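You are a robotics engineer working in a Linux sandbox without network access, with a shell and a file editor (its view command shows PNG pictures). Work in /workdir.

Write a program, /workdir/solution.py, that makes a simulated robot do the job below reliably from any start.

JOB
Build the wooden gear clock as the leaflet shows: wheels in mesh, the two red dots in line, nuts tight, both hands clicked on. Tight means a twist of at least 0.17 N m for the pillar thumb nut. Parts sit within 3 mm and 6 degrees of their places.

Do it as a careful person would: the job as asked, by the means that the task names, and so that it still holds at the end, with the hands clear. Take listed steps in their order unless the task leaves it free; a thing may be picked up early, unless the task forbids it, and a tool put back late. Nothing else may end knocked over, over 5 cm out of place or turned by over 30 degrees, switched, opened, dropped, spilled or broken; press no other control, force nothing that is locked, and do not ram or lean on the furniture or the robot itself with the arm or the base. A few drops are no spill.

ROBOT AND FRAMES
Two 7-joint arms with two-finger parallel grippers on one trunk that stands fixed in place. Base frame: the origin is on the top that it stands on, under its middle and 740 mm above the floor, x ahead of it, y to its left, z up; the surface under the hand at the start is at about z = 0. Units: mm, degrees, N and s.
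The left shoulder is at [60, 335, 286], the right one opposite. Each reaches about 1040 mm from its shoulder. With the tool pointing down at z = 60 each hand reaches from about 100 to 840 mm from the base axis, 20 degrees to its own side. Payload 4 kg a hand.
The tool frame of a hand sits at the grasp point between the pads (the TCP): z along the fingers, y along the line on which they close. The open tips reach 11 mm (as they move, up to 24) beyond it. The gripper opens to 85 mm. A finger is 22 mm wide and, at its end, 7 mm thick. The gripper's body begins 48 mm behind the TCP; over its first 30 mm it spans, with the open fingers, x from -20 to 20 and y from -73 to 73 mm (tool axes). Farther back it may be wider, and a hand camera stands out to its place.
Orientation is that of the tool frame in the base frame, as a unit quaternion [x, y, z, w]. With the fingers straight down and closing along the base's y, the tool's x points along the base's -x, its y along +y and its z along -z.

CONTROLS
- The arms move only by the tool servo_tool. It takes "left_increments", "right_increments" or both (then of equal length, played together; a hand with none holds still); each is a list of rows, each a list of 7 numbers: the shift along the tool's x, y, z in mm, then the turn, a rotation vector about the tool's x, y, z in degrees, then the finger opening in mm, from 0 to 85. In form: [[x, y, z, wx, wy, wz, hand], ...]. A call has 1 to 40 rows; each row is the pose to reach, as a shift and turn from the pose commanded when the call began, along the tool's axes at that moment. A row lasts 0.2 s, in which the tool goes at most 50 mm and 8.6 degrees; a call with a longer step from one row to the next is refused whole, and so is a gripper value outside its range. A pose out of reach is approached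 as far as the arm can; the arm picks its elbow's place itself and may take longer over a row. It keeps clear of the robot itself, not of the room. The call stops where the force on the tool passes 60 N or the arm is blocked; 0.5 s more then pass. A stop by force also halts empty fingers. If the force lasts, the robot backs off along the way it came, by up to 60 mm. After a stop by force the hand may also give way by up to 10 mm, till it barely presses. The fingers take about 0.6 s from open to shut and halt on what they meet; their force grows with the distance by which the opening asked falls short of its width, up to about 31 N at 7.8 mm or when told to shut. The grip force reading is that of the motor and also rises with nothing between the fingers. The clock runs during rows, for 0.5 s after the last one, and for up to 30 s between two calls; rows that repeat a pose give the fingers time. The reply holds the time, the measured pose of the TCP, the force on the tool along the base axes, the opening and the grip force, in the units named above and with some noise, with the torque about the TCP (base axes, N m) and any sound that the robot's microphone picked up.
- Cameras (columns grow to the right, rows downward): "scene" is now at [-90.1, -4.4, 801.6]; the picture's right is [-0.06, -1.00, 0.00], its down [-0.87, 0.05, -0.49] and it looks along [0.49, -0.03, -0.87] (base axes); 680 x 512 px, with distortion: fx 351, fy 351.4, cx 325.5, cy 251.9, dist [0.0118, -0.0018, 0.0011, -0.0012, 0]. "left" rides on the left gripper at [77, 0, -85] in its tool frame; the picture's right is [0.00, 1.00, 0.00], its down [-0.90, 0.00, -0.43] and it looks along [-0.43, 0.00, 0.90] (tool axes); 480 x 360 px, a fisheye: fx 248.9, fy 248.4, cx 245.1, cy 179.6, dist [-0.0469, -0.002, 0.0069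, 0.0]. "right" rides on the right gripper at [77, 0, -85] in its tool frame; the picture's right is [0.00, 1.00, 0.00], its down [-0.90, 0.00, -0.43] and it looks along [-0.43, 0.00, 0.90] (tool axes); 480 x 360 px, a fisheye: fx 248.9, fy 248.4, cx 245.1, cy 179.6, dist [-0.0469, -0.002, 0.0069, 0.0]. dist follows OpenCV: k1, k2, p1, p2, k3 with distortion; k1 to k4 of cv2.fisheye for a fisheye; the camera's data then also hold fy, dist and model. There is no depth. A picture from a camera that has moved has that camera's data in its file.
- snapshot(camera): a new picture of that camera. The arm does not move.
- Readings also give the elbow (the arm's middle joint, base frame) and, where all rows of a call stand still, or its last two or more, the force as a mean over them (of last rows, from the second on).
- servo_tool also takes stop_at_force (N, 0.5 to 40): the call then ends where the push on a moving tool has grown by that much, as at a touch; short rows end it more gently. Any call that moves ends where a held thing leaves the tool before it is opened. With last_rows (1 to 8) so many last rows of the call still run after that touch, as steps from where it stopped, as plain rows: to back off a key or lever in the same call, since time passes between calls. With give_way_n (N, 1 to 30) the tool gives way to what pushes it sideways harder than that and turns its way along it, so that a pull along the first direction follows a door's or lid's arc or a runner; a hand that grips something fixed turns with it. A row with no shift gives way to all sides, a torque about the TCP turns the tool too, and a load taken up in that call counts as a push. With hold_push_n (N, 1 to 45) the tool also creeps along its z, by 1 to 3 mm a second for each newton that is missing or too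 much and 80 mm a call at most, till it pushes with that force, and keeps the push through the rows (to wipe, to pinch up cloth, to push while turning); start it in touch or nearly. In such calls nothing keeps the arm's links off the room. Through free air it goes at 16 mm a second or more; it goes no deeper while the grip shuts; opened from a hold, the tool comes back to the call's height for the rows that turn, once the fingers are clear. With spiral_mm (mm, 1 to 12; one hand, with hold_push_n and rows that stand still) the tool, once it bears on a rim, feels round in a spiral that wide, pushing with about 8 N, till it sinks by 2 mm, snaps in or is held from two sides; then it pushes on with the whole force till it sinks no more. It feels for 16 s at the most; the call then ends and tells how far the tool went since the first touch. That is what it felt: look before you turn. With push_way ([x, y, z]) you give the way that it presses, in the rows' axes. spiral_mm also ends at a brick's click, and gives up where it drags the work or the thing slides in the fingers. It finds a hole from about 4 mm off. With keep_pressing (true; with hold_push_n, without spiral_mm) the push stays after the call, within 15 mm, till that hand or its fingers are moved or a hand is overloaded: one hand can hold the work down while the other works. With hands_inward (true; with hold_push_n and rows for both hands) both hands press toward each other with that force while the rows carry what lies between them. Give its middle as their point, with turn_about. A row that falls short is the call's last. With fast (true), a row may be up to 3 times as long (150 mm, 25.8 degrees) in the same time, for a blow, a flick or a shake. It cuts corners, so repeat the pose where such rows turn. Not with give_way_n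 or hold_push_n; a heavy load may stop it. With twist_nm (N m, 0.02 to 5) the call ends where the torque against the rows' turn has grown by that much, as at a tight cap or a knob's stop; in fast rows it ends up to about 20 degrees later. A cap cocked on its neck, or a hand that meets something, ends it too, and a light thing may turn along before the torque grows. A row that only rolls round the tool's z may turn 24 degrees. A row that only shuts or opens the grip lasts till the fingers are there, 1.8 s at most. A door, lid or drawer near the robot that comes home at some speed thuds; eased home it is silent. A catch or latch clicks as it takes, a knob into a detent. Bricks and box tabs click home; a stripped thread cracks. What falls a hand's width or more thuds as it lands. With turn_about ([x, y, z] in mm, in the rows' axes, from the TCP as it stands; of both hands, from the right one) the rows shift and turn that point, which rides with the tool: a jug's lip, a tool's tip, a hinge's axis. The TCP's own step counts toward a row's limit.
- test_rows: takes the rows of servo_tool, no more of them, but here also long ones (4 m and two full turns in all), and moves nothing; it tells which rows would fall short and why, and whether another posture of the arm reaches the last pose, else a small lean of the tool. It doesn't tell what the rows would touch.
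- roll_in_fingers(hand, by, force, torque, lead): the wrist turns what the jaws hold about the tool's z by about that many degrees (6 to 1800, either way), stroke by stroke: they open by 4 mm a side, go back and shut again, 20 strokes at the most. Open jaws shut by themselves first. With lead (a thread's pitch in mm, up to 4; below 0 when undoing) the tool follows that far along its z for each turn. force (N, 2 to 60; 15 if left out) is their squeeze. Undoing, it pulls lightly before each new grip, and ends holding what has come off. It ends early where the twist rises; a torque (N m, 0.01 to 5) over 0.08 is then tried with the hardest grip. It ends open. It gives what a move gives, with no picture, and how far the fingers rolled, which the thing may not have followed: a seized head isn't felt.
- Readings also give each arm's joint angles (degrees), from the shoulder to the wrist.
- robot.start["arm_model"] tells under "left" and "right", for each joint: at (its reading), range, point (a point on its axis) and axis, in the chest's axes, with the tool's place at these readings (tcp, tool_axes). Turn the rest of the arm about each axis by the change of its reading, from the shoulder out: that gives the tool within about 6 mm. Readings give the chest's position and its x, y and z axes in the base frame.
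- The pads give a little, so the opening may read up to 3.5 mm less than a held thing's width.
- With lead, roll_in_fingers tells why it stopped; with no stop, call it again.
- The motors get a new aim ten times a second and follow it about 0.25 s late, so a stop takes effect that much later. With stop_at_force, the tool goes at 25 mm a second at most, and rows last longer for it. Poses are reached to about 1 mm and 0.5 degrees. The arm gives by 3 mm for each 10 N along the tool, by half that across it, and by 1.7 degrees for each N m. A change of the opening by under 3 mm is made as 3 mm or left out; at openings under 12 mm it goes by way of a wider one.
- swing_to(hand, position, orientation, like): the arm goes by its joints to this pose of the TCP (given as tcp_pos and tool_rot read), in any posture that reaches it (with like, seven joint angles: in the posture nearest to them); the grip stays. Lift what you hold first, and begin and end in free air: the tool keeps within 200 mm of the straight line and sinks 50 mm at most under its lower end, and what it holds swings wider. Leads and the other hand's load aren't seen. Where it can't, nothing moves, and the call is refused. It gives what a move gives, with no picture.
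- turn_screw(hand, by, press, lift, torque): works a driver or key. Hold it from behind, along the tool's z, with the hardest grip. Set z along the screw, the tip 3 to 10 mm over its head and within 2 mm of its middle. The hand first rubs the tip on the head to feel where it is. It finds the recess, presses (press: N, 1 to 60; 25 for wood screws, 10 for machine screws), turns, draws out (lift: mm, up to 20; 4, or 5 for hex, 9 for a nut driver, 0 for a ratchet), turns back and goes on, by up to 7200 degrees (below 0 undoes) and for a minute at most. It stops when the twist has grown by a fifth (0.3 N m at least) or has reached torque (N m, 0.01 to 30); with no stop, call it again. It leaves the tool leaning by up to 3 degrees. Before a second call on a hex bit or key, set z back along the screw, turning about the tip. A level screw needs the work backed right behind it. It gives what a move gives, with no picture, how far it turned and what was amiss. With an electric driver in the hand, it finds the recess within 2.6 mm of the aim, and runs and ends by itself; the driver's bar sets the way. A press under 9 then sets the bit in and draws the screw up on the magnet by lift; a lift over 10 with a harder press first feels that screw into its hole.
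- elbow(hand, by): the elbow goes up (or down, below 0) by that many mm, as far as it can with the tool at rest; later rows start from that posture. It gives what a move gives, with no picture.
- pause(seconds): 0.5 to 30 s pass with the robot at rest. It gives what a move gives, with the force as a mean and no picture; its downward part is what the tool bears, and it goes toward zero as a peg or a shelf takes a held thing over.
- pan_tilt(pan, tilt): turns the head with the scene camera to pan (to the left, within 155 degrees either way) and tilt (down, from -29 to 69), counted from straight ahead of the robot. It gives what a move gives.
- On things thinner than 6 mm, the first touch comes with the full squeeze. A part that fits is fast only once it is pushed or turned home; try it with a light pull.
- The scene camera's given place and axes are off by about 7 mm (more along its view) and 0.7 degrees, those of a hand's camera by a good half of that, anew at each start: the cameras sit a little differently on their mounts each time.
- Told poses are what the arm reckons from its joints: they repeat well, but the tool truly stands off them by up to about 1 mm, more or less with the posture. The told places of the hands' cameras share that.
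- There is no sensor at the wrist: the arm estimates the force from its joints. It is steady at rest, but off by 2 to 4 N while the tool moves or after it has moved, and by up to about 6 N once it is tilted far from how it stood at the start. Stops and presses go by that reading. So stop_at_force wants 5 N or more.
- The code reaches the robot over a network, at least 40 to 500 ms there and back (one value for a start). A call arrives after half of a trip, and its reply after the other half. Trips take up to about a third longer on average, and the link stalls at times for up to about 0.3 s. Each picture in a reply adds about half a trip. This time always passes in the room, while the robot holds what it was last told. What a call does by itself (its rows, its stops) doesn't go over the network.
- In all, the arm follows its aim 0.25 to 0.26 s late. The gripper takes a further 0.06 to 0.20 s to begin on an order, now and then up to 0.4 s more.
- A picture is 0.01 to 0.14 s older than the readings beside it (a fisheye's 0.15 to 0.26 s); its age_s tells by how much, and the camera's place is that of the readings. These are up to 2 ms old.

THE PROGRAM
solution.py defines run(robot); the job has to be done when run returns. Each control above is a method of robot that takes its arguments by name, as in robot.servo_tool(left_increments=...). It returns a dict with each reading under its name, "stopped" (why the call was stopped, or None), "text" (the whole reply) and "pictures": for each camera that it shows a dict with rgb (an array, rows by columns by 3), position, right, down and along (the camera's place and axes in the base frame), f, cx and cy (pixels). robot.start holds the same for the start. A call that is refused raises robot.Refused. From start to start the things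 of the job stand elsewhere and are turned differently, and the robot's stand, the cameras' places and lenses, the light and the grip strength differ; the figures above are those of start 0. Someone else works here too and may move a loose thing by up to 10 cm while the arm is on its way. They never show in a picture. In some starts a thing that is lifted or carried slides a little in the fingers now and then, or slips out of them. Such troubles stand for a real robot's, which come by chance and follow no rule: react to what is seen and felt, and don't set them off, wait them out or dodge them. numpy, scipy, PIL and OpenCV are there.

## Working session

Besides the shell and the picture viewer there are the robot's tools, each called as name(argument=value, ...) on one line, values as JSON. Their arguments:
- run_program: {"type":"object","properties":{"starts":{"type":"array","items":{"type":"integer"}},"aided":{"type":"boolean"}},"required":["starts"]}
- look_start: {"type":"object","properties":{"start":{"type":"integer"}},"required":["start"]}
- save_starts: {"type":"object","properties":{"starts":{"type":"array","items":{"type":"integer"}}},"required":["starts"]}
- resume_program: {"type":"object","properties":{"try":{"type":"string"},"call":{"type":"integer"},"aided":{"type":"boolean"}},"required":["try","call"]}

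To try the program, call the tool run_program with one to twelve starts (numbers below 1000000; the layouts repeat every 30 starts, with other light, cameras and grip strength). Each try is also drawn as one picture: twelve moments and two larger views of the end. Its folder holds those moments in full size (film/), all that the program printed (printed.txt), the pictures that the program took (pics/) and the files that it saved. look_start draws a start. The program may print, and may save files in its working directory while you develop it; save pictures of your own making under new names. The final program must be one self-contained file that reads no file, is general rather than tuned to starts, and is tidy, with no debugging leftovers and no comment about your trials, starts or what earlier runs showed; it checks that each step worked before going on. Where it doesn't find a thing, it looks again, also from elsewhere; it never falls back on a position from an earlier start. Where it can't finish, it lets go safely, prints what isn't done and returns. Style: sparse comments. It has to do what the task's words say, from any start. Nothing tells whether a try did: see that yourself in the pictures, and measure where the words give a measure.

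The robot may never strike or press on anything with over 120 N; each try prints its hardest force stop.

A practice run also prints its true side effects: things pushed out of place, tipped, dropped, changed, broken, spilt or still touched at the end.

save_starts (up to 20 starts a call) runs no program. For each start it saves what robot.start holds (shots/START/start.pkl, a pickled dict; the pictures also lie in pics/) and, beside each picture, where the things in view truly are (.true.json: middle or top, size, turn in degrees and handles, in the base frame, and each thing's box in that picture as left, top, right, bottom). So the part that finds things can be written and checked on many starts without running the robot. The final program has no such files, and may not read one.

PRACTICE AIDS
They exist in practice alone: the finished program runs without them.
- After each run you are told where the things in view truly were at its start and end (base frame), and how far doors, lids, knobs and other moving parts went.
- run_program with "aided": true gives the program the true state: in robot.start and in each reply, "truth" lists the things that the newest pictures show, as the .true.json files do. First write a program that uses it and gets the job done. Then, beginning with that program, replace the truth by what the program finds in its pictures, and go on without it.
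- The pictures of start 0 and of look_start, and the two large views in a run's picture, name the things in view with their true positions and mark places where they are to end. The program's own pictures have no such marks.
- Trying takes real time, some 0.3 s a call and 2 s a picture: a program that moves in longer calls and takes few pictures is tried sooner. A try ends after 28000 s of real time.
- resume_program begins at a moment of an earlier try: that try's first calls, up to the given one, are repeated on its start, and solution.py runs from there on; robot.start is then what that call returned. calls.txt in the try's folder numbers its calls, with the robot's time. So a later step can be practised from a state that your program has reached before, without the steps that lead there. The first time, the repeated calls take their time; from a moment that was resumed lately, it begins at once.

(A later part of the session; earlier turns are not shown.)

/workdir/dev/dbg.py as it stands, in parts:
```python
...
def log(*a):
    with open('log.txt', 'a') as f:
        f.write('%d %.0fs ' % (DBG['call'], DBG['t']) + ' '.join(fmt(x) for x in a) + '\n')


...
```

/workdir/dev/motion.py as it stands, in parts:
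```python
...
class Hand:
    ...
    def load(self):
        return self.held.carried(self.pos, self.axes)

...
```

```bash
cd /workdir; ls runs | tail -20; d=$(ls -d runs/030* | head -1); echo $d; ls $d | head; cat dev/sm.py; cat dev/off.py | head -80
```

```text
022_start80
023_start61
024_start61
025_start61
026_start61
027_start61
028_start40
029_start61
030_start31
030_start34
030_start38
030_start43
030_start45
030_start47
030_start48
030_start53
030_start55
030_start56
030_start63
030_start80
runs/030_start31
calls.txt
cases.pkl
film
film.png
log.txt
pics
printed.txt
shown.pkl
solution.py
states.txt
# sm.py RUNPREFIX : short summary of each try's log
import sys,glob,re,os
for d in sorted(glob.glob(f'/workdir/runs/{sys.argv[1]}*')):
    if not os.path.exists(d+'/log.txt'): print(d,'no log'); continue
    L=open(d+'/log.txt').read().splitlines()
    print('##',os.path.basename(d),L[-1].split()[:2],'done',sum('DONE' in l for l in L),'stirs',sum('rise' in l for l in L)-sum('to seat' in l for l in L),'swings',sum('swing' in l for l in L),'|',open(d+'/printed.txt').read().strip()[-150:].replace('\n',' '))
    last=None
    for l in L:
        if re.search('TROUBLE|REFUSED|to rest|heard: (?!snap)|force|left the',l):
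            k=' '.join(l.split()[2:])
            if k!=last: print('   ',l[:150])
            last=k
# offline helpers on top of the solution's modules
import glob, json, os, pickle, types, sys
os.environ.setdefault('OMP_NUM_THREADS','1')
for _m in ('head','shapes','vision','motion','grips','task'): exec(compile(open(f'/workdir/dev/{_m}.py').read(),_m,'exec'))
STATE,CALL0,STOP_AT,MAX_TRIES=None,0,99,6
exec(open('/workdir/dev/dbg.py').read())
def tag_picture(p): pass
def show(*a,**k): pass
def say(*a): print(' '.join(fmt(x) for x in a))
def log(*a):
    if os.environ.get('V'): say(*a)
from tl import load, save, grid, gam
class FH:
    def __init__(s, side): s.side = side; s.mount = np.zeros(6)
CT = np.array([[0, 1, 0], [-.9026, 0, -.4305], [-.4305, 0, .9026]]).T
def pic(f, hand, gap=85.):
    d = load(f); u,_,vt=np.linalg.svd(np.array([d['right'],d['down'],d['along']]).T); A = u@vt @ CT.T
    hand.pos, hand.axes, hand.gap = d['position'] - A @ CAMERA_PLACE, A, gap
    p = Picture(d, hand); p.name = f.split('/')[-1][:-4]; return p
def rundir(run): return sorted(glob.glob(f'/workdir/runs/{run}*'))[0]
def pics(run, hand, a=1, b=9999, gap=85.):
    fs=sorted(glob.glob(f'{rundir(run)}/pics/*_{hand.side}.png'), key=lambda f: int(f.split('/')[-1].split('_')[0]))
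    return [pic(f, hand, gap) for f in fs if a<=int(f.split('/')[-1].split('_')[0])<=b]
def unpack(p): return p and Part(SHAPES[p[0]],np.array(p[1]),np.array(p[2]),p[3])
class Run:
    def __init__(s,run):
        s.dir=rundir(run); s.name=os.path.basename(s.dir); s.meta,s.cases=pickle.load(open(s.dir+'/cases.pkl','rb'))
        for c in s.cases:
            c['part'],c['prior']=unpack(c['part']),unpack(c['prior']); c['built']=[unpack(b) for b in c['built']]; c['others']=[unpack(o) for o in c['others']]
            c['others']=[replace(o,shape=joined(c['built'])) if o.shape is PLATE else o for o in c['others']]
        fs=sorted(glob.glob(s.dir+'/pics/*.png'),key=lambda f:int(f.split('/')[-1].split('_')[0])); ks=sorted(s.meta); s.files={}
        J=[(f,np.array(json.load(open(f[:-4]+'.json'))['position'])) for f in fs]; i=0
        for k in ks:
            m=s.meta[k]; e=m['tool'][0]+m['tool'][1]@CAMERA_PLACE
            d=[np.linalg.norm(j[1]-e) for j in J[i:i+14]]
            n=next((n for n,x in enumerate(d) if x<4),int(np.argmin(d)))
            if d[n]>4: print('loose match',k,d[n])
            s.files[k]=J[i+n][0]; i+=n+1
        s.mounts={s.meta[c['call']]['side']:c['mount'] for c in s.cases}
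    def pic(s,call):
        m=s.meta[call]; h=FH(m['side']); h.mount=s.mounts.get(h.side,np.zeros(6)).copy(); h.pos,h.axes,h.gap=m['tool']
        p=Picture(load(s.files[call]),h); p.call=call; DBG['truth']=m['truth']; return p
def overlay(p, parts, centre=None, half=40, zoom=4, others=(), g=.8, draw=True, text=''):
    c = p.project(parts[0].middle if centre is None else centre) if half else np.array([240, 180])
    hx, hy = (half, half) if half else (240, 180)
    M = np.array([[zoom, 0, zoom * (hx - c[0])], [0, zoom, zoom * (hy - c[1])]], float)
    im = cv2.warpAffine(gam(p.rgb, g), M, (int(2 * hx * zoom), int(2 * hy * zoom)), flags=cv2.INTER_CUBIC)
    for q in parts if draw else []:
        pts = p.trace(q, [o for o in list(parts) + list(others) if o is not q])[0]
        for u, v in p.project(pts) @ M[:, :2].T + M[:, 2]:
            if 0 <= v < im.shape[0] - 1 and 0 <= u < im.shape[1] - 1: im[int(round(v)), int(round(u))] = (0, 255, 255)
            if zoom >= 3: cv2.circle(im, (int(round(u)), int(round(v))), 1, (0, 255, 255), -1)
    im=np.ascontiguousarray(im[::-1, ::-1]); cv2.putText(im,text,(4,14),0,.5,(255,255,0)); return im
def fake_job(start=0):
    st=pickle.load(open(f'/workdir/shots/{start}/start.pkl','rb')); st.setdefault('stopped',None); st.setdefault('text','')
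    job=Job(types.SimpleNamespace(start=st))
    for h in job.hands:
        h.pos,h.axes=np.array([330.,h.sign*470,360]),tool_axes(h.sign*90); h.aim=h.pos,h.axes; h.joints=[h.sign*25,5,0,95,0,80,115]
    return job
np.set_printoptions(precision=2, suppress=True, linewidth=170)
```

```bash
cd /workdir; for d in runs/030*31*; do echo $d; grep -n -A28 "^[0-9]* [0-9]*s nut " $d/log.txt | grep -E "rolled|wrench|nut |TROUBLE|seated" | cut -c1-210 | tail -42; done
```

```text
runs/030_start31
219-556 854s    wrench -33.0 21.6 0.00 0.06 [[[320.0 -17.0 35.0] -94.0] [[381.0 -86.0 66.0] -64.0]]
220-559 857s    wrench -42.0 21.6 0.00 0.15 [[[320.0 -17.0 35.0] -94.0] [[381.0 -86.0 66.0] -73.0]]
221-562 860s    wrench -51.0 22.1 0.00 0.16 [[[320.0 -17.0 35.0] -94.0] [[381.0 -86.0 66.0] -79.0]]
222-565 863s    wrench -60.0 22.1 0.00 0.25 [[[320.0 -17.0 35.0] -94.0] [[381.0 -86.0 66.0] -79.0]]
223-568 866s    wrench -69.0 21.3 0.00 0.08 [[[320.0 -17.0 35.0] -94.0] [[381.0 -87.0 66.0] -79.0]]
224-571 869s    wrench -78.0 20.3 0.00 0.10 [[[320.0 -17.0 35.0] -94.0] [[381.0 -87.0 66.0] -79.0]]
225-574 872s    wrench -87.0 20.8 0.00 0.41 [[[319.0 -16.0 35.0] -95.0] [[379.0 -87.0 66.0] -84.0]]
226-577 875s    wrench -96.0 21.6 0.00 0.26 [[[319.0 -16.0 35.0] -95.0] [[379.0 -87.0 66.0] -85.0]]
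228-584 882s seated? [-0.15 0.28 -5.15] 0.00 0.00 0.66 ERR[0.90 -0.60 1.00] T0
230-584 882s == step 9 thumb nut real 2379
231-592 892s inspected right thumb nut [248.3 -296.2 14.9] 0.00 -0.02 0.73 [0.73] ERR[0.30 -0.20 -0.60] T0
247:627 932s nut [350.9 70.5 66.5] 0.71 ERR[0.90 -0.50 -0.00] T0
248-631 971s rolled 540.0 [0.18 -0.72 -0.97] 31.7 None [[[319.0 -16.0 35.0] -95.0] [[351.0 71.0 71.0] 78.0]]
249-634 1016s rolled 540.0 [0.68 0.18 -0.97] 31.7 None [[[319.0 -16.0 35.0] -95.0] [[351.0 71.0 69.0] -103.0]]
250-637 1062s rolled 540.0 [0.28 0.28 -1.27] 31.7 None [[[319.0 -16.0 35.0] -95.0] [[350.0 71.0 68.0] 77.0]]
251-640 1106s rolled 495.0 [0.18 -0.02 -0.47] 31.7 None [[[319.0 -16.0 35.0] -95.0] [[351.0 71.0 67.0] -58.0]]
253-649 1119s    wrench -6.00 21.6 0.00 0.01 [[[319.0 -16.0 35.0] -95.0] [[350.0 71.0 67.0] -64.0]]
254-652 1123s    wrench -15.0 21.6 0.00 0.02 [[[319.0 -16.0 35.0] -95.0] [[350.0 71.0 66.0] -73.0]]
255-655 1126s    wrench -24.0 21.6 0.00 0.02 [[[319.0 -16.0 35.0] -95.0] [[350.0 71.0 66.0] -82.0]]
256-658 1129s    wrench -33.0 21.6 0.00 0.10 [[[319.0 -16.0 35.0] -95.0] [[350.0 71.0 66.0] -92.0]]
257-661 1132s    wrench -42.0 21.6 0.00 0.29 [[[319.0 -16.0 35.0] -95.0] [[350.0 71.0 66.0] -100.0]]
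258-664 1135s    wrench -51.0 22.1 0.00 0.27 [[[319.0 -16.0 35.0] -95.0] [[350.0 71.0 66.0] -102.0]]
259-667 1138s    wrench -60.0 21.6 0.00 0.02 [[[319.0 -16.0 35.0] -95.0] [[350.0 71.0 66.0] -102.0]]
260-670 1141s    wrench -69.0 20.8 0.00 -0.09 [[[319.0 -16.0 35.0] -95.0] [[350.0 71.0 66.0] -102.0]]
261-673 1144s    wrench -78.0 20.3 0.00 0.34 [[[319.0 -16.0 35.0] -95.0] [[350.0 71.0 66.0] -104.0]]
262-676 1147s    wrench -87.0 21.3 0.00 0.40 [[[319.0 -16.0 35.0] -95.0] [[350.0 71.0 66.0] -109.0]]
264-683 1154s seated? [-0.46 0.38 -4.65] 0.00 0.00 0.66 ERR[2.20 -0.40 1.50] T0
266-683 1154s == step 10 thumb nut real 3067
267-691 1164s inspected right thumb nut [220.1 -415.1 10.8] 90.9 -92.8 0.50 [0.27 0.50 0.27 0.27 0.22 0.39 0.35 0.20 0.16 0.13 0.00] ERR[-0.50 -0.70 0.70] T90
275-724 1215s inspected left thumb nut [411.3 1.77 59.9] 0.00 10.1 0.69 [0.69] ERR[1.30 0.80 -0.60] T0
293:761 1258s nut [229.5 -32.9 66.1] 0.78 ERR[1.50 0.10 -0.40] T0
294-765 1297s rolled 540.0 [-0.70 0.83 -0.92] 32.8 None [[[320.0 -16.0 35.0] -95.0] [[229.0 -33.0 71.0] 21.0]]
295-768 1342s rolled 540.0 [-0.80 0.43 -1.72] 32.8 None [[[320.0 -16.0 35.0] -95.0] [[229.0 -32.0 69.0] -159.0]]
296-771 1387s rolled 540.0 [-0.90 1.23 -1.22] 32.8 None [[[320.0 -16.0 35.0] -95.0] [[229.0 -32.0 68.0] 20.0]]
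297-774 1432s rolled 495.0 [-1.10 1.73 -0.62] 32.8 None [[[320.0 -16.0 35.0] -96.0] [[228.0 -31.0 67.0] -116.0]]
299-783 1445s    wrench -6.00 21.6 0.00 -0.08 [[[320.0 -16.0 35.0] -95.0] [[228.0 -32.0 67.0] -121.0]]
300-786 1448s    wrench -15.0 21.6 0.00 -0.07 [[[320.0 -17.0 35.0] -95.0] [[228.0 -32.0 67.0] -130.0]]
301-789 1451s    wrench -24.0 21.6 0.00 -0.10 [[[320.0 -17.0 35.0] -95.0] [[228.0 -32.0 66.0] -138.0]]
302-792 1454s    wrench -33.0 21.6 0.00 -0.22 [[[320.0 -17.0 35.0] -95.0] [[228.0 -32.0 66.0] -147.0]]
303-795 1458s    wrench -42.0 20.3 0.00 -0.05 [[[320.0 -16.0 35.0] -95.0] [[228.0 -32.0 66.0] -147.0]]
304-798 1461s    wrench -51.0 22.1 0.00 -0.05 [[[321.0 -16.0 35.0] -94.0] [[230.0 -34.0 66.0] 179.0]]
306-805 1468s seated? [-0.12 -0.07 -5.25] 0.00 0.00 0.67 ERR[1.60 -0.30 0.30] T0
```

```bash
cd /workdir; cat > dev/t28.py <<'E'
import glob,re,sys
for d in sorted(glob.glob('/workdir/runs/%s*'%sys.argv[1])):
    rows=[]
    def flush():
        if rows:
            t0=rows[0][3]
            print(d[-8:], ' '.join('%s/%d/%+.2f/%s'%(('%.1f'%(g-20)),s,t-t0,(int((n-rows[0][4]+180)%360-180) if n is not None and rows[0][4] is not None else '?')) for a,g,s,t,n in rows) if False else '', end='')
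            print(' gap', ' '.join('%.1f'%(r[1]-20) for r in rows),'| sw',int(rows[-1][2]),'| tq %.2f:'%t0,' '.join('%d'%round(100*(r[3]-t0)) for r in rows),'| nut',' '.join('%d'%((r[4]-rows[0][4]+180)%360-180) if r[4] is not None and rows[0][4] is not None else '?' for r in rows))
        rows.clear()
    for l in open(d+'/log.txt'):
        if 'wrench' in l:
            x=[float(v) for v in re.findall(r'-?\d+\.?\d*',l.split('wrench')[1])]
            rest=x[4:]; n=None
            if len(rest)==8:
                a,b=rest[:4],rest[4:]
                if a[2]>b[2]: a,b=b,a
                n=b[3]-a[3]
            if x[0]==-6: flush()
            rows.append((x[0],x[1],x[2],x[3],n))
        else: flush()
E
python3 dev/t28.py 030 | cut -c1-230
```

```text
_start31  gap 1.6 1.6 1.6 1.6 1.6 2.1 2.1 1.3 0.3 0.8 1.6 | sw 0 | tq -0.02: 0 -2 -2 8 17 18 27 10 12 43 28 | nut 0 -9 -18 -27 -36 -42 -42 -42 -42 -46 -47
_start31  gap 1.6 1.6 1.6 1.6 1.6 2.1 1.6 0.8 0.3 1.3 | sw 0 | tq 0.01: 0 1 1 9 28 26 1 -10 33 39 | nut 0 -9 -18 -28 -36 -38 -38 -38 -40 -45
_start31  gap 1.6 1.6 1.6 1.6 0.3 2.1 | sw 0 | tq -0.08: 0 1 -2 -14 3 3 | nut 0 -9 -17 -26 -26 -61
_start34  gap 0.5 0.5 0.5 0.5 0.5 0.5 0.8 1.5 | sw -1 | tq -0.13: 0 8 -2 2 23 23 30 35 | nut 0 -10 -19 -28 -37 -44 -50 -49
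_start34  gap 1.5 1.5 1.5 1.5 0.5 0.5 0.5 0.5 0.5 1.2 2.0 | sw -1 | tq -0.07: 0 -5 -10 2 -13 -2 -7 -1 11 8 25 | nut 0 -9 -19 -28 -6 -15 -24 -32 -39 -41 -41
_start34  gap 1.5 1.5 1.5 1.5 1.5 1.5 2.0 1.5 0.8 0.5 1.2 2.0 | sw 0 | tq -0.11: 0 6 6 0 -3 13 17 17 -5 30 39 33 | nut 0 -9 -18 -27 -36 -44 -44 -44 -44 -47 -49 -49
_start38  gap 0.3 0.3 0.3 0.3 0.3 0.3 0.3 0.7 | sw -6 | tq 0.07: 0 3 1 3 8 11 38 33 | nut 0 -10 -19 -28 -36 -45 -53 -55
_start38  gap 1.7 1.7 1.7 1.7 1.7 1.7 2.0 1.7 0.7 0.3 0.7 | sw -7 | tq -0.05: 0 6 28 19 29 28 42 17 11 57 29 | nut 0 -8 -18 -27 -36 -45 -45 -45 -45 -48 -50
_start38  gap 1.7 1.7 1.7 1.7 1.7 2.0 1.7 1.3 0.3 0.7 1.3 | sw 1 | tq 0.00: 0 -9 7 -18 15 21 19 0 16 43 25 | nut 0 -11 -19 -29 -38 -43 -42 -42 -42 -48 -51
_start43  gap 1.6 1.6 1.6 1.6 1.6 1.6 1.6 1.6 2.1 1.6 0.4 0.9 0.9 | sw -8 | tq 0.01: 0 -1 -9 -9 5 9 16 25 19 -3 -2 37 20 | nut 0 -8 -18 -27 -37 -46 -55 -61 -61 -61 -61 -64 -66
_start43  gap 1.6 1.6 1.6 1.6 1.6 1.6 2.1 1.6 0.4 0.4 0.4 | sw -12 | tq 0.05: 0 5 16 3 9 26 15 -4 -3 27 42 | nut 0 -9 -19 -28 -37 -43 -43 -43 -43 -46 -45
_start43  gap 1.6 1.6 1.6 1.6 2.1 1.6 0.9 0.4 0.9 1.1 | sw -5 | tq -0.03: 0 5 12 14 25 21 -9 33 47 20 | nut 0 -9 -18 -27 -28 -28 -27 -30 -35 -36
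_start47  gap 1.5 1.5 1.5 1.5 2.0 1.5 1.2 0.3 0.9 1.5 | sw 0 | tq -0.08: 0 -16 -19 -16 11 -17 -25 -6 -5 6 | nut 0 -9 -18 -27 -29 -29 -29 -29 -35 -35
_start47  gap 1.5 1.5 1.5 1.5 1.5 1.5 0.3 0.3 0.3 0.9 1.2 2.0 | sw -1 | tq -0.01: 0 -12 -12 -18 -17 -9 14 -18 13 12 23 20 | nut 0 -8 -18 -26 -34 -43 -41 -51 -58 -64 -67 -68
_start47  gap 1.5 1.5 1.5 1.5 1.5 1.5 2.0 2.0 1.2 0.3 0.9 1.5 | sw -1 | tq -0.32: 0 -7 7 17 1 37 20 6 -8 14 23 16 | nut 0 -10 -19 -28 -38 -48 -52 -52 -52 -52 -58 -59
_start48  gap 1.6 1.6 1.6 1.6 1.6 1.6 1.2 0.4 0.4 0.4 1.2 1.6 | sw 0 | tq -0.02: 0 15 10 3 10 10 11 19 31 39 46 52 | nut 0 -9 -18 -28 -37 -27 -31 -34 -42 -49 -53 -54
_start48  gap 1.6 1.6 1.6 1.6 1.6 1.6 2.0 1.6 1.2 0.4 0.8 1.6 | sw 1 | tq 0.23: 0 -17 -10 -8 -14 -5 3 -12 -7 -2 20 14 | nut 0 -9 -18 -27 -36 -46 -49 -49 -49 -49 -55 -56
_start48  gap 1.2 1.2 1.2 1.2 1.2 1.2 1.2 0.4 0.4 0.4 0.4 0.4 0.4 0.4 0.4 0.4 | sw 0 | tq -0.03: 0 16 15 16 17 13 21 18 22 24 10 15 16 23 20 18 | nut 0 -9 -19 -28 -37 -47 -57 -74 -83 -92 -101 -110 -119 -128 -137 -146
_start48  gap 1.2 1.2 0.4 0.4 0.4 0.4 0.4 0.4 0.4 0.4 0.4 0.4 0.4 0.4 0.4 0.4 | sw 0 | tq 0.04: 0 -1 -8 -9 2 1 5 -3 8 14 7 6 7 17 8 1 | nut 0 -9 -8 -17 -26 -35 -44 -53 -63 -71 -80 -90 -98 -108 -117 -126
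_start48  gap 0.4 0.4 0.4 0.4 0.4 0.4 0.4 0.4 0.4 0.4 0.4 0.4 0.4 0.4 0.4 0.4 | sw 0 | tq 0.08: 0 -3 -2 -4 -3 -5 3 4 1 -7 -16 -14 -2 4 1 -6 | nut 0 -9 -18 -27 -36 -45 -54 -63 -72 -81 -90 -99 -108 -117 -126 -135
_start48  gap 0.4 0.4 0.4 0.4 0.4 0.4 0.4 0.4 0.4 0.4 0.4 0.4 0.4 0.4 0.4 0.4 | sw 0 | tq 0.16: 0 2 -7 -13 -12 -10 -6 -8 -9 -12 -15 -10 -3 -2 -2 -4 | nut 0 -9 -18 -27 -36 -44 -54 -63 -72 -81 -90 -99 -108 -117 -126 -135
_start48  gap 0.4 0.4 0.4 0.4 0.4 0.4 0.4 0.4 0.4 0.4 0.4 0.4 0.4 0.4 0.4 0.4 | sw 0 | tq 0.11: 0 0 -13 -2 4 5 -1 -1 -6 -5 -1 -10 -12 -8 3 6 | nut 0 -9 -18 -27 -36 -45 -54 -63 -72 -81 -90 -99 -108 -117 -126 -135
_start48  gap 0.4 0.4 0.4 0.4 0.4 0.4 0.4 0.4 0.4 0.4 0.4 0.4 0.4 0.4 0.4 0.4 | sw 0 | tq 0.15: 0 -2 -6 -8 -2 3 -1 -4 -11 -13 -16 -7 -7 -7 -9 -7 | nut 0 -9 -18 -27 -36 -45 -54 -63 -72 -81 -90 -99 -108 -117 -126 -135
_start48  gap 0.4 0.4 0.4 0.4 0.4 0.4 0.4 0.4 0.4 0.4 0.4 0.4 0.4 0.4 0.4 0.4 | sw 0 | tq 0.05: 0 7 10 5 2 10 -1 5 8 2 4 8 21 11 12 15 | nut 0 -9 -18 -27 -36 -45 -55 -64 -73 -82 -91 -100 -109 -118 -127 -136
_start48  gap 0.4 0.4 0.4 0.4 0.4 0.4 0.4 0.4 0.4 0.4 0.4 0.4 0.4 0.4 0.4 0.4 | sw 0 | tq 0.19: 0 -8 2 -4 -6 -11 -13 -2 -10 -23 -19 -7 -16 -13 -16 -20 | nut 0 -10 -18 -27 -37 -45 -54 -63 -72 -81 -90 -99 -109 -117 -126 -135
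_start48  gap 0.4 0.4 0.4 0.4 0.4 0.4 0.4 0.4 0.4 0.4 0.4 0.4 0.4 0.4 0.4 0.4 | sw 0 | tq 0.15: 0 -7 -5 -15 -12 -6 4 3 -6 -4 -2 -6 -4 -11 -13 -9 | nut 0 -9 -18 -27 -36 -45 -54 -63 -72 -81 -90 -99 -108 -117 -126 -135
_start48  gap 0.4 0.4 0.4 0.4 0.4 0.4 0.4 0.4 0.4 0.4 0.4 0.4 0.4 0.4 0.4 0.4 | sw 0 | tq 0.10: 0 4 1 -1 -1 3 -9 12 0 1 4 5 -2 -7 -16 -13 | nut 0 -9 -18 -27 -36 -45 -54 -63 -72 -81 -90 -99 -108 -117 -126 -135
_start48  gap 0.4 0.4 0.4 0.4 0.4 0.4 0.4 0.4 0.4 0.4 0.4 0.4 0.4 0.4 0.4 0.4 | sw 0 | tq 0.07: 0 2 5 15 3 6 8 6 15 2 8 -7 10 7 -3 8 | nut 0 -9 -18 -27 -36 -45 -54 -63 -72 -81 -90 -99 -108 -117 -126 -135
_start48  gap 0.4 0.4 0.4 0.4 0.4 0.4 0.4 0.4 0.4 0.4 0.4 0.4 0.4 0.4 0.4 0.4 | sw 0 | tq 0.03: 0 12 -2 -1 2 4 7 8 13 8 5 6 6 0 1 -8 | nut 0 -9 -18 -27 -36 -45 -54 -63 -72 -81 -90 -99 -108 -117 -126 -135
_start48  gap 0.4 0.4 0.4 0.4 0.4 0.4 0.4 0.4 0.4 0.4 0.4 0.4 0.4 0.4 0.4 0.4 | sw 0 | tq 0.09: 0 2 12 12 -3 0 -3 -5 -1 10 10 3 17 13 9 8 | nut 0 -9 -18 -27 -36 -45 -54 -63 -72 -81 -90 -99 -108 -117 -126 -135
_start48  gap 0.4 0.4 0.4 0.4 0.4 0.4 0.4 0.4 0.4 0.4 0.4 0.4 0.4 0.4 0.4 0.4 | sw 0 | tq 0.15: 0 -3 5 -7 -11 -5 0 -8 -18 1 -11 -7 -14 -19 -12 -2 | nut 0 -9 -18 -27 -36 -45 -54 -63 -72 -81 -90 -99 -108 -118 -126 -135
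_start48  gap 0.4 0.4 0.4 0.4 0.4 0.4 0.4 0.4 0.4 0.4 0.4 0.4 0.4 0.4 0.4 0.4 | sw 0 | tq -0.04: 0 10 9 -5 13 17 15 15 19 20 20 20 22 13 9 25 | nut 0 -8 -18 -26 -35 -45 -53 -62 -71 -81 -89 -98 -108 -116 -125 -134
_start48  gap 0.4 0.4 0.4 0.4 0.4 0.4 0.4 0.4 0.4 0.4 0.4 0.4 0.4 0.4 0.4 0.4 | sw 0 | tq 0.13: 0 -4 1 -9 -13 7 -3 1 -4 3 -3 -6 -1 -3 -9 6 | nut 0 -9 -18 -27 -36 -45 -54 -63 -72 -81 -90 -99 -108 -117 -126 -135
_start48  gap 0.4 0.4 0.4 0.4 0.4 0.4 0.4 0.4 0.4 0.4 0.4 0.4 0.4 0.4 0.4 0.4 | sw 0 | tq 0.14: 0 -6 1 -9 -6 -5 -5 -19 -3 8 3 -8 -5 -7 -4 5 | nut 0 -9 -18 -27 -36 -45 -54 -63 -72 -81 -90 -99 -108 -117 -126 -135
_start48  gap 0.4 0.4 0.4 0.4 0.4 0.4 0.4 0.4 0.4 0.4 0.4 0.4 0.4 0.4 0.4 0.4 | sw 0 | tq 0.11: 0 3 -6 -2 -5 6 9 8 2 -3 -6 -13 1 1 -7 -5 | nut 0 -9 -18 -27 -36 -45 -54 -63 -72 -81 -90 -99 -108 -117 -126 -136
_start48  gap 0.4 0.4 0.4 0.4 0.4 0.4 0.4 0.4 0.4 0.4 0.4 0.4 0.4 0.4 0.4 0.4 | sw 0 | tq 0.06: 0 -5 -4 5 0 1 3 3 0 3 -3 -11 -4 -2 6 18 | nut 0 -9 -18 -27 -36 -45 -54 -64 -72 -81 -90 -99 -108 -118 -126 -136
_start48  gap 0.4 0.4 0.4 0.4 0.4 0.4 0.4 0.4 0.4 0.4 0.4 0.4 0.4 0.4 0.4 0.4 | sw 0 | tq -0.04: 0 14 24 32 10 17 26 9 17 19 14 20 17 15 11 10 | nut 0 -10 -19 -28 -37 -46 -55 -64 -73 -82 -91 -100 -109 -118 -127 -136
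_start48  gap 0.4 0.4 0.4 0.4 0.4 0.4 0.4 0.4 0.4 0.4 0.4 0.4 0.4 0.4 0.4 0.4 | sw 0 | tq 0.10: 0 -8 0 3 -2 -4 -3 -21 -10 3 8 7 1 -2 -13 -3 | nut 0 -9 -18 -27 -36 -45 -54 -63 -73 -82 -90 -100 -109 -118 -127 -136
_start48  gap 0.4 0.4 0.4 0.4 0.4 0.4 0.4 0.4 0.4 0.4 0.4 0.4 0.4 0.4 0.4 0.4 | sw 0 | tq 0.04: 0 4 4 0 5 -8 -2 -1 3 10 18 6 3 2 4 2 | nut 0 -8 -17 -27 -36 -44 -53 -62 -72 -80 -90 -99 -108 -117 -126 -135
_start48  gap 0.4 0.4 0.4 0.4 0.4 0.4 0.4 0.4 0.4 0.4 0.4 0.4 0.4 0.4 0.4 0.4 | sw 0 | tq 0.08: 0 16 5 4 2 -3 0 2 -6 -9 4 5 8 -6 0 -7 | nut 0 -9 -17 -27 -36 -45 -54 -63 -72 -81 -90 -99 -108 -117 -126 -135
_start48  gap 0.4 0.4 0.4 0.4 0.4 0.4 0.4 0.4 0.4 0.4 0.4 0.4 0.4 0.4 0.4 0.4 | sw 0 | tq 0.06: 0 -4 9 8 8 -2 3 2 -2 4 7 12 7 10 11 10 | nut 0 -9 -18 -27 -36 -45 -54 -63 -72 -81 -90 -99 -108 -117 -126 -135
_start48  gap 0.4 0.4 0.4 0.4 0.4 0.4 0.4 0.4 0.4 0.4 0.4 0.4 0.4 0.4 0.4 0.4 | sw 0 | tq 0.14: 0 14 8 14 10 6 5 3 0 -9 -2 -7 -17 -10 -6 0 | nut 0 -9 -17 -26 -36 -45 -53 -62 -72 -81 -90 -99 -108 -117 -126 -135
_start48  gap 0.4 0.4 0.4 0.4 0.4 0.4 0.4 0.4 0.4 0.4 0.4 0.4 0.4 0.4 0.4 0.4 | sw 0 | tq 0.00: 0 10 13 17 14 13 0 8 19 20 19 4 8 2 9 5 | nut 0 -9 -18 -27 -36 -45 -54 -63 -72 -81 -90 -99 -108 -117 -127 -135
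_start48  gap 0.4 0.4 0.4 0.4 0.4 0.4 0.4 0.4 0.4 0.4 0.4 0.4 0.4 0.4 0.4 0.4 | sw 0 | tq 0.08: 0 7 5 0 -6 -3 2 -3 -4 -9 -4 0 -7 -8 -11 -13 | nut 0 -9 -18 -28 -37 -46 -55 -64 -73 -82 -91 -100 -109 -118 -127 -136
_start48  gap 0.4 0.4 0.4 0.4 0.4 0.4 0.4 0.4 0.4 0.4 0.4 0.4 0.4 0.4 0.4 0.4 | sw 0 | tq 0.03: 0 12 12 16 16 6 2 0 10 7 18 11 2 11 11 8 | nut 0 -9 -18 -27 -36 -45 -54 -63 -72 -81 -90 -99 -108 -117 -126 -135
_start48  gap 0.4 0.4 0.4 0.4 0.4 0.4 0.4 0.4 0.4 0.4 0.4 0.4 0.4 0.4 0.4 0.4 | sw 0 | tq -0.04: 0 7 7 12 8 19 15 9 12 11 11 14 12 7 11 6 | nut 0 -9 -18 -27 -36 -45 -55 -63 -72 -81 -91 -100 -109 -118 -127 -136
_start48  gap 0.4 0.4 0.4 0.4 0.4 0.4 0.4 0.4 0.4 0.4 0.4 0.4 0.4 0.4 0.4 0.4 | sw 0 | tq 0.01: 0 12 3 6 6 5 14 11 2 17 11 4 8 -14 -5 1 | nut 0 -9 -18 -27 -36 -45 -54 -63 -72 -81 -90 -99 -108 -118 -126 -135
_start48  gap 0.4 0.4 0.4 0.4 0.4 0.4 0.4 0.4 0.4 0.4 0.4 0.4 0.4 0.4 0.4 0.4 | sw 0 | tq 0.01: 0 -4 2 -2 13 -7 -3 0 1 5 3 18 13 5 14 19 | nut 0 -9 -18 -27 -36 -45 -54 -63 -72 -81 -90 -99 -108 -117 -126 -136
_start48  gap 0.4 0.4 0.4 0.4 0.4 0.4 0.4 0.4 0.4 0.4 0.4 0.4 0.4 0.4 0.4 0.4 | sw 0 | tq 0.08: 0 -6 3 -14 -12 -5 -8 -18 -11 1 -7 -15 -5 -1 -7 -19 | nut 0 -9 -18 -27 -36 -46 -54 -63 -73 -81 -91 -100 -109 -118 -127 -135
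_start48  gap 0.4 0.4 0.4 0.4 0.4 0.4 0.4 0.4 0.4 0.4 0.4 0.4 0.4 0.4 0.4 0.4 | sw 0 | tq -0.08: 0 6 1 12 14 16 1 19 12 6 13 22 21 16 22 27 | nut 0 -9 -18 -27 -36 -45 -54 -63 -72 -81 -90 -99 -108 -117 -126 -135
_start48  gap 0.4 0.4 0.4 0.4 0.4 0.4 0.4 0.4 0.4 0.4 0.4 0.4 0.4 0.4 0.4 0.4 | sw 0 | tq -0.02: 0 1 7 7 17 22 18 14 6 4 1 -4 -5 16 13 4 | nut 0 -8 -17 -26 -36 -44 -53 -63 -71 -80 -89 -98 -107 -116 -126 -134
_start48  gap 0.4 0.4 0.4 0.4 0.4 0.4 0.4 0.4 0.4 0.4 0.4 0.4 0.4 0.4 0.4 0.4 | sw 0 | tq 0.07: 0 -1 -7 -3 -4 -16 -4 -10 -4 -2 -3 -3 -5 1 -15 -9 | nut 0 -9 -18 -27 -36 -45 -54 -63 -72 -81 -90 -99 -108 -117 -126 -135
_start48  gap 0.4 0.4 0.4 0.4 0.4 0.4 0.4 0.4 0.4 0.4 0.4 0.4 0.4 0.4 0.4 0.4 | sw 0 | tq -0.06: 0 10 8 10 -1 -5 0 -1 -2 -3 6 -10 11 15 12 9 | nut 0 -9 -18 -27 -36 -45 -54 -63 -72 -81 -90 -99 -108 -117 -126 -135
_start48  gap 0.4 0.4 0.4 0.4 0.4 0.4 0.4 0.4 0.4 0.4 0.4 0.4 0.4 0.4 0.4 0.4 | sw 0 | tq -0.03: 0 -8 -3 0 7 3 15 11 5 9 6 12 15 9 -3 7 | nut 0 -9 -18 -27 -36 -45 -54 -64 -73 -82 -91 -100 -108 -118 -127 -136
_start48  gap 0.4 0.4 0.4 0.4 0.4 0.4 0.4 0.4 0.4 0.4 0.4 0.4 0.4 0.4 0.4 0.4 | sw 0 | tq 0.00: 0 1 17 2 -5 -2 0 -4 -6 -5 1 11 15 3 16 12 | nut 0 -9 -18 -28 -36 -45 -54 -63 -72 -81 -90 -99 -108 -117 -126 -135
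_start48  gap 0.4 0.4 0.4 0.4 0.4 0.4 0.4 0.4 0.4 0.4 0.4 0.4 0.4 0.4 0.4 0.4 | sw 0 | tq 0.10: 0 -13 -9 -3 -11 -13 -5 -14 -8 -10 -12 -7 -6 -1 2 -3 | nut 0 -9 -18 -27 -36 -45 -54 -63 -72 -81 -90 -99 -108 -117 -126 -135
_start48  gap 0.4 0.4 0.4 0.4 0.4 0.4 0.4 0.4 0.4 0.4 0.4 0.4 0.4 0.4 0.4 0.4 | sw 0 | tq 0.03: 0 1 12 8 -4 -1 -12 -10 -9 -1 -13 -9 -4 -3 -5 -6 | nut 0 -8 -18 -27 -36 -45 -54 -63 -72 -81 -90 -99 -108 -117 -126 -135
_start48  gap 0.4 0.4 0.4 0.4 0.4 0.4 0.4 0.4 0.4 0.4 0.4 0.4 0.4 0.4 0.4 0.4 | sw 0 | tq 0.11: 0 1 3 -3 -16 -15 -16 -6 -8 -13 -2 -21 -19 -24 -26 -15 | nut 0 -9 -18 -27 -36 -45 -54 -63 -72 -81 -90 -99 -108 -117 -126 -135
_start48  gap 0.4 0.4 0.4 0.4 0.4 0.4 0.4 0.4 0.4 0.4 0.4 0.4 0.4 0.4 0.4 0.4 | sw 0 | tq 0.07: 0 -16 -3 -19 -20 -16 -24 -16 -7 -10 -10 3 -3 -4 -10 0 | nut 0 -9 -18 -27 -36 -45 -54 -63 -72 -81 -90 -99 -108 -117 -126 -135
_start48  gap 0.4 0.4 0.4 0.4 0.4 0.4 0.4 0.4 0.4 0.4 0.4 0.4 0.4 0.4 0.4 0.4 | sw 0 | tq 0.04: 0 -2 -1 3 -1 -13 -6 -1 -12 -8 -3 -10 5 -5 0 0 | nut 0 -9 -19 -28 -36 -46 -55 -63 -72 -82 -90 -100 -109 -118 -127 -135
_start48  gap 0.4 0.4 0.4 0.4 0.4 0.4 0.4 0.4 0.4 0.4 0.4 0.4 0.4 0.4 0.4 0.4 | sw 0 | tq 0.06: 0 -1 -14 -18 -14 -6 3 -2 -11 -12 -11 -12 -7 -16 2 5 | nut 0 -8 -17 -26 -35 -44 -53 -62 -71 -80 -89 -99 -107 -117 -125 -134
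_start48  gap 0.4 0.4 0.4 0.4 0.4 0.4 0.4 0.4 0.4 0.4 0.4 0.4 0.4 0.4 0.4 0.4 | sw 0 | tq 0.17: 0 -22 -14 -17 -17 -23 -21 -18 -10 -16 -22 -16 -2 -15 -9 -9 | nut 0 -9 -18 -27 -36 -45 -54 -63 -72 -81 -90 -99 -108 -117 -126 -135
_start48  gap 0.4 0.4 0.4 0.4 0.4 0.4 0.4 0.4 0.4 0.4 0.4 0.4 0.4 0.4 0.4 0.4 | sw 0 | tq -0.07: 0 0 4 15 6 -4 9 16 15 9 7 9 2 -4 5 3 | nut 0 -8 -18 -26 -36 -45 -53 -63 -72 -80 -90 -99 -107 -116 -126 -135
_start48  gap 0.4 0.4 0.4 0.4 0.4 0.4 0.4 0.4 0.4 0.4 0.4 0.4 0.4 0.4 0.4 0.4 | sw 0 | tq -0.08: 0 7 3 -2 -2 -1 5 5 8 8 -11 6 3 -3 8 15 | nut 0 -10 -18 -28 -37 -46 -55 -64 -73 -82 -91 -100 -109 -118 -127 -136
_start48  gap 0.4 0.4 0.4 0.4 0.4 0.4 0.4 0.4 0.4 0.4 0.4 0.4 0.4 0.4 0.4 0.4 | sw 0 | tq 0.05: 0 2 7 -4 -11 -18 -12 -13 -2 2 1 6 -2 -2 1 -5 | nut 0 -9 -18 -27 -36 -45 -54 -63 -72 -81 -90 -99 -108 -117 -126 -135
_start48  gap 0.4 0.4 0.4 0.4 0.4 0.4 0.4 0.4 0.4 0.4 0.4 0.4 0.4 0.4 0.4 0.4 | sw 0 | tq 0.07: 0 -14 -12 -8 -17 -20 -8 -14 -17 -10 -2 -4 -1 -6 1 3 | nut 0 -9 -18 -27 -36 -45 -54 -63 -72 -81 -90 -99 -108 -118 -126 -135
_start48  gap 0.4 0.4 0.4 0.4 0.4 0.4 0.4 0.4 0.4 0.4 0.4 0.4 0.4 0.4 0.4 0.4 | sw 0 | tq 0.06: 0 -9 -7 -10 -13 -12 -9 -6 -10 -4 -8 1 5 0 -6 -6 | nut 0 -9 -18 -27 -36 -45 -54 -63 -72 -81 -90 -99 -108 -117 -126 -135
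_start48  gap 0.4 0.4 0.4 0.4 0.4 0.4 0.4 0.4 0.4 0.4 0.4 0.4 0.4 0.4 0.4 0.4 | sw 0 | tq -0.05: 0 -1 -12 -4 6 20 15 4 14 6 13 4 0 7 10 17 | nut 0 -9 -18 -27 -36 -45 -54 -63 -72 -81 -90 -99 -108 -117 -126 -135
_start48  gap 0.4 0.4 0.4 0.4 0.4 0.4 0.4 0.4 0.4 0.4 0.4 0.4 0.4 0.4 0.4 0.4 | sw 0 | tq 0.08: 0 3 -9 -2 -5 -1 9 14 6 -1 -2 -5 -2 0 -3 -6 | nut 0 -9 -18 -27 -36 -45 -54 -63 -72 -81 -90 -99 -108 -117 -126 -135
_start48  gap 0.4 0.4 0.4 0.4 0.4 0.4 0.4 0.4 0.4 0.4 0.4 0.4 0.4 0.4 0.4 0.4 | sw 0 | tq 0.08: 0 -1 10 3 5 17 7 0 -8 -13 -15 2 -1 2 4 3 | nut 0 -9 -18 -27 -36 -45 -54 -63 -72 -81 -90 -99 -108 -117 -127 -135
_start48  gap 0.4 0.4 0.4 0.4 0.4 0.4 0.4 0.4 0.4 0.4 0.4 0.4 0.4 0.4 0.4 0.4 | sw 0 | tq 0.09: 0 -12 -15 -5 2 -3 -8 -12 -4 0 -2 -14 -9 -6 -8 -11 | nut 0 -9 -18 -27 -36 -45 -54 -63 -73 -81 -91 -99 -108 -117 -127 -135
_start48  gap 0.4 0.4 0.4 0.4 0.4 0.4 0.4 0.4 0.4 0.4 0.4 0.4 0.4 0.4 0.4 0.4 | sw 0 | tq 0.01: 0 12 21 14 -1 2 -8 0 10 1 4 2 0 -13 -19 -3 | nut 0 -9 -18 -27 -36 -45 -54 -64 -72 -81 -90 -99 -108 -117 -126 -135
_start48  gap 0.4 0.4 0.4 0.4 0.4 0.4 0.4 0.4 0.4 0.4 0.4 0.4 0.4 0.4 0.4 0.4 | sw 0 | tq 0.09: 0 -4 3 2 1 0 10 16 17 10 2 -20 4 0 -7 -5 | nut 0 -9 -18 -27 -36 -44 -54 -63 -72 -81 -90 -99 -108 -117 -126 -135
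_start48  gap 0.4 0.4 0.4 0.4 0.4 0.4 0.4 0.4 0.4 0.4 0.4 0.4 0.4 0.4 0.4 0.4 | sw 0 | tq -0.03: 0 -11 -3 9 5 5 6 8 15 10 3 2 -5 -3 -6 8 | nut 0 -9 -19 -27 -36 -45 -54 -63 -72 -82 -91 -99 -108 -117 -127 -135
_start48  gap 0.4 0.4 0.4 0.4 0.4 0.4 0.4 0.4 0.4 0.4 0.4 0.4 0.4 0.4 0.4 0.4 | sw 0 | tq -0.01: 0 -1 -7 -1 2 3 3 -7 0 -10 2 12 4 6 4 7 | nut 0 -9 -18 -27 -36 -45 -54 -63 -72 -81 -90 -99 -108 -117 -126 -135
_start48  gap 0.4 0.4 0.4 0.4 0.4 0.4 0.4 0.4 0.4 0.4 0.4 0.4 0.4 0.4 0.4 0.4 | sw 0 | tq 0.13: 0 -3 1 0 -15 -1 -3 -2 6 12 -3 -7 -4 -6 -1 3 | nut 0 -10 -18 -27 -37 -45 -54 -63 -72 -81 -90 -100 -108 -118 -126 -135
_start48  gap 0.4 0.4 0.4 0.4 0.4 0.4 0.4 0.4 0.4 0.4 0.4 0.4 0.4 0.4 0.4 0.4 | sw 0 | tq 0.02: 0 -9 -10 -1 0 1 -1 5 4 7 1 2 4 -6 -1 -2 | nut 0 -8 -18 -26 -36 -44 -54 -63 -71 -81 -90 -99 -108 -117 -126 -134
_start53  gap 1.5 1.5 1.5 1.5 1.5 1.8 1.8 1.1 0.4 0.7 0.7 | sw -6 | tq 0.00: 0 -10 -11 6 19 32 11 -6 7 46 41 | nut 0 -10 -20 -29 -37 -41 -41 -41 -41 -46 -47
_start53  gap 1.1 0.4 0.4 0.4 0.4 0.4 0.4 0.4 0.4 | sw -9 | tq 0.24: 0 -26 -12 -21 -11 -3 6 -4 6 | nut 0 -2 -11 -20 -28 -37 -44 -50 -50
_start53  gap 1.5 1.5 1.5 1.5 1.5 1.5 1.1 1.5 1.8 1.5 0.7 0.4 0.7 | sw -8 | tq -0.04: 0 -3 7 2 -1 -8 28 29 22 11 -5 34 26 | nut 0 -8 -17 -27 -36 -47 -57 -62 -62 -62 -62 -62 -63
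_start55  gap 2.0 2.0 2.0 2.0 1.2 0.4 0.4 0.8 1.6 | sw 0 | tq -0.03: 0 -7 6 19 -1 17 28 46 28 | nut 0 -9 -18 -27 -27 -27 -34 -41 -42
_start55  gap 1.6 1.6 1.6 1.6 1.6 2.0 1.6 0.4 0.8 1.2 2.0 | sw 0 | tq 0.19: 0 -4 12 10 26 13 -2 11 30 28 19 | nut 0 -9 -18 -27 -35 -35 -35 -34 -39 -42 -42
_start55  gap 1.6 1.6 1.6 1.6 1.6 1.6 2.0 2.0 1.2 0.4 0.8 1.6 | sw 0 | tq -0.14: 0 9 10 9 5 17 27 6 1 0 23 25 | nut 0 -10 -19 -28 -37 -46 -51 -51 -51 -51 -56 -58
_start56  gap 2.0 2.0 2.0 2.0 1.2 0.4 0.4 0.8 1.6 | sw 0 | tq 0.10: 0 4 1 6 0 4 7 15 24 | nut 0 -9 -18 -27 -27 -28 -35 -42 -42
_start56  gap 1.6 1.6 1.6 1.6 1.6 2.0 1.6 0.8 0.4 0.8 0.8 | sw -10 | tq 0.05: 0 8 -4 -5 28 18 7 -1 27 35 26 | nut 0 -9 -18 -27 -35 -38 -38 -38 -40 -45 -44
_start56  gap 1.6 1.6 1.6 1.6 1.6 2.0 1.6 0.8 0.4 0.8 1.6 | sw 0 | tq 0.08: 0 4 -6 -4 4 10 18 -3 24 41 25 | nut 0 -9 -18 -27 -36 -37 -37 -37 -39 -44 -44
_start63  gap 1.7 1.7 1.7 1.7 1.7 1.7 1.7 2.0 1.7 0.3 0.3 1.3 | sw -1 | tq 0.01: 0 9 8 11 -1 11 28 10 6 6 26 29 | nut 0 -9 -18 -27 -37 -46 -51 -51 -51 -51 -56 -59
_start63  gap 1.7 1.7 1.7 1.7 1.7 1.7 2.0 1.7 0.6 0.3 1.3 | sw 0 | tq 0.02: 0 -1 -7 2 6 19 10 11 -3 25 27 | nut 0 -10 -19 -28 -37 -45 -44 -44 -44 -46 -49
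_start63  gap 1.7 1.7 1.7 1.7 1.7 2.0 2.0 1.3 0.3 0.6 1.7 | sw 0 | tq 0.13: 0 2 -11 -14 -15 7 1 -12 4 18 21 | nut 0 -10 -19 -28 -37 -41 -41 -40 -41 -47 -47
```

```bash
cd /workdir/dev; cat ed.py t14.py t26.py t27.py; python3 - <<'E'
import json,glob
for l in (1,3,18):
    T=json.load(open(glob.glob(f'/workdir/shots/{l}/pics/*scene.true.json')[0])) if glob.glob(f'/workdir/shots/{l}/pics/*scene.true.json') else json.load(open(glob.glob(f'/workdir/shots/{l}/**/*scene*.true.json',recursive=True)[0]))
    T=T if isinstance(T,list) else T.get('things',T)
    print(l,[(t['name'],t.get('tilt')) for t in T if t.get('tilt',0)>3])
E
```

```text
def sub(f,a,b,n=1):
    f='/workdir/dev/'+f; s=open(f).read(); assert s.count(a)>=1,(f,a); assert n==0 or s.count(a)==1,('many',f,a); open(f,'w').write(s.replace(a,b))
def between(f,a,b,new):
    f='/workdir/dev/'+f; s=open(f).read(); i=s.index(a); j=s.index(b,i) if b else len(s); open(f,'w').write(s[:i]+new+s[j:])
from off import *
import time, re
INV={v:k for k,v in NAMES.items()}
def layout(n):
    txt=open('/workdir/layouts.txt').read().split('--- ')[1:]
    b=[t for t in txt if t.split()[0]==str(n)][0]
    out=[]
    for l in b.splitlines()[1:]:
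        m=re.match(r'\s+([a-z ]+) (\[.*?\]) (\[.*?\]) (\S+) (\S+)',l)
        if not m: continue
        name=INV.get(m[1],m[1])
        if name not in SHAPES: continue
        s=SHAPES[name]; c=np.array(eval(m[2])); yaw=float(m[4]); tilt=float(m[5])
        if s is PLATE: out.append(upright(s,at_height(c,0),yaw+90)); continue
        axes=turn([0,0,yaw+90])@turn([0,tilt,0])
        out.append(Part(s,c-axes@np.array([{'short hand':17,'long hand':33}.get(name,0),0,s.height/2]),axes,.7))
    return out
if __name__=='__main__':
  for n in map(int,sys.argv[1:]):
    job=fake_job(n); L=layout(n); job.plate=L[0]; job.loose=L[1:]
    print('---',n,job.plate.pos,job.plate.spin)
    for seat in SEATS:
        part=[p for p in job.loose if p.shape is seat.shape][0]; job.loose.remove(part)
        t=time.time(); row=[]
        for h in job.hands:
            P=job.plans(h,part,seat)
            row.append('%s %s'%(h.side[0],'none' if not P else 'c%.0f y%.0f p%.0f %s'%(P[0].cost,P[0].pose.yaw,P[0].pose.pitch,'seat' if P[0].target is seat else 'rest T%.0f'%P[0].target.tilt)))
        print('  %-14s'%seat.shape.name,part.middle.round(),'T%.0f'%part.tilt,'|',' | '.join(row),'  %.1fs'%(time.time()-t))
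        job.built.append(upright(seat.shape,seat.pos,0))
from t14 import *
def desc(job,h,part,seat):
    p=next(job.plans(h,part,seat),None)
    if not p: return h.side[0]+' none',None
    held=in_grip(p.part,p.pose.pos,p.pose.axes); q=next(job.placings(h,held,p.target))
    return '%s c%.0f y%.0f p%.0f r%.0f w%.0f -> %s y%.0f p%.0f'%(h.side[0],p.cost,p.pose.yaw,p.pose.pitch,p.pose.roll,p.pose.width,'seat' if p.target is seat else 'rest T%.0f'%p.target.tilt,q.yaw,q.pitch),p
def chain(job,part,seat):
    for k in range(4):
        t=time.time(); R=[desc(job,h,part,seat) for h in job.hands]; print('    ',' | '.join(r[0] for r in R),'%.0fs'%(time.time()-t))
        P=[r[1] for r in R if r[1]]
        if not P: return
        p=min(P,key=lambda p:p.cost)
        if p.target is seat: return
        g=job.goal(p.target); part=Part(g.shape,g.pos,g.axes,1.,part.oriented)
if __name__=='__main__':
  for run,call in ():
    r=Run(run); c=[c for c in r.cases if c['tag']=='inspect' and c['call']==call][0]; n=int(run[-2:])%30
    job=fake_job(n); L=layout(n); job.plate=L[0]; job.built=c['built']; job.loose=[o for o in c['others'][1:]]
    print(run,c['part'].middle,c['part'].tilt); chain(job,c['part'],SEATS[1])
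  for n in (18,25,0):
    job=fake_job(n); L=layout(n); job.plate=L[0]
    for i in (8,9,10):
        job.built=[upright(s.shape,at_height(s.pos,61) if s.shape is NUT else s.pos,0) for s in SEATS[:i]]
        g=job.goal(SEATS[i]); part=replace(upright(NUT,at_height(g.pos,61)).upended(),oriented=True,score=1.)
        print('flip',n,i,part.middle); chain(job,part,SEATS[i])
from off import *
import time
r=Run('030_start53')
c=[c for c in r.cases if c['call']==1114][0]; ims=[]
for ks,spot,reach in (((1110,1114),c['prior'].middle,25),((1098,1102,1106),np.array([250,20,50.]),60),((1102,1110),np.array([250,20,50.]),60),((1098,1110,1114),np.array([200,-50,30.]),60)):
    P=[r.pic(k) for k in ks]; t=time.time()
    f=leaning(SHORT_HAND,P,spot,reach,c['others'][:1])
    say(ks,f.pos,f.axes[:,2],f.tilt,f.spin,f.score,match(f,P)[0],marks_match(f,P),[material_share(f,p) for p in P],err(f),time.time()-t)
    ims+=[overlay(p,[f],centre=np.array([225,-20,75.]),half=90,zoom=2.5,g=.7) for p in P]
save('/workdir/v/a.png',grid(ims,4))
1 [('pillar thumb nut', 90)]
3 [('ring pillar', 11)]
18 [('pillar thumb nut', 9)]
```

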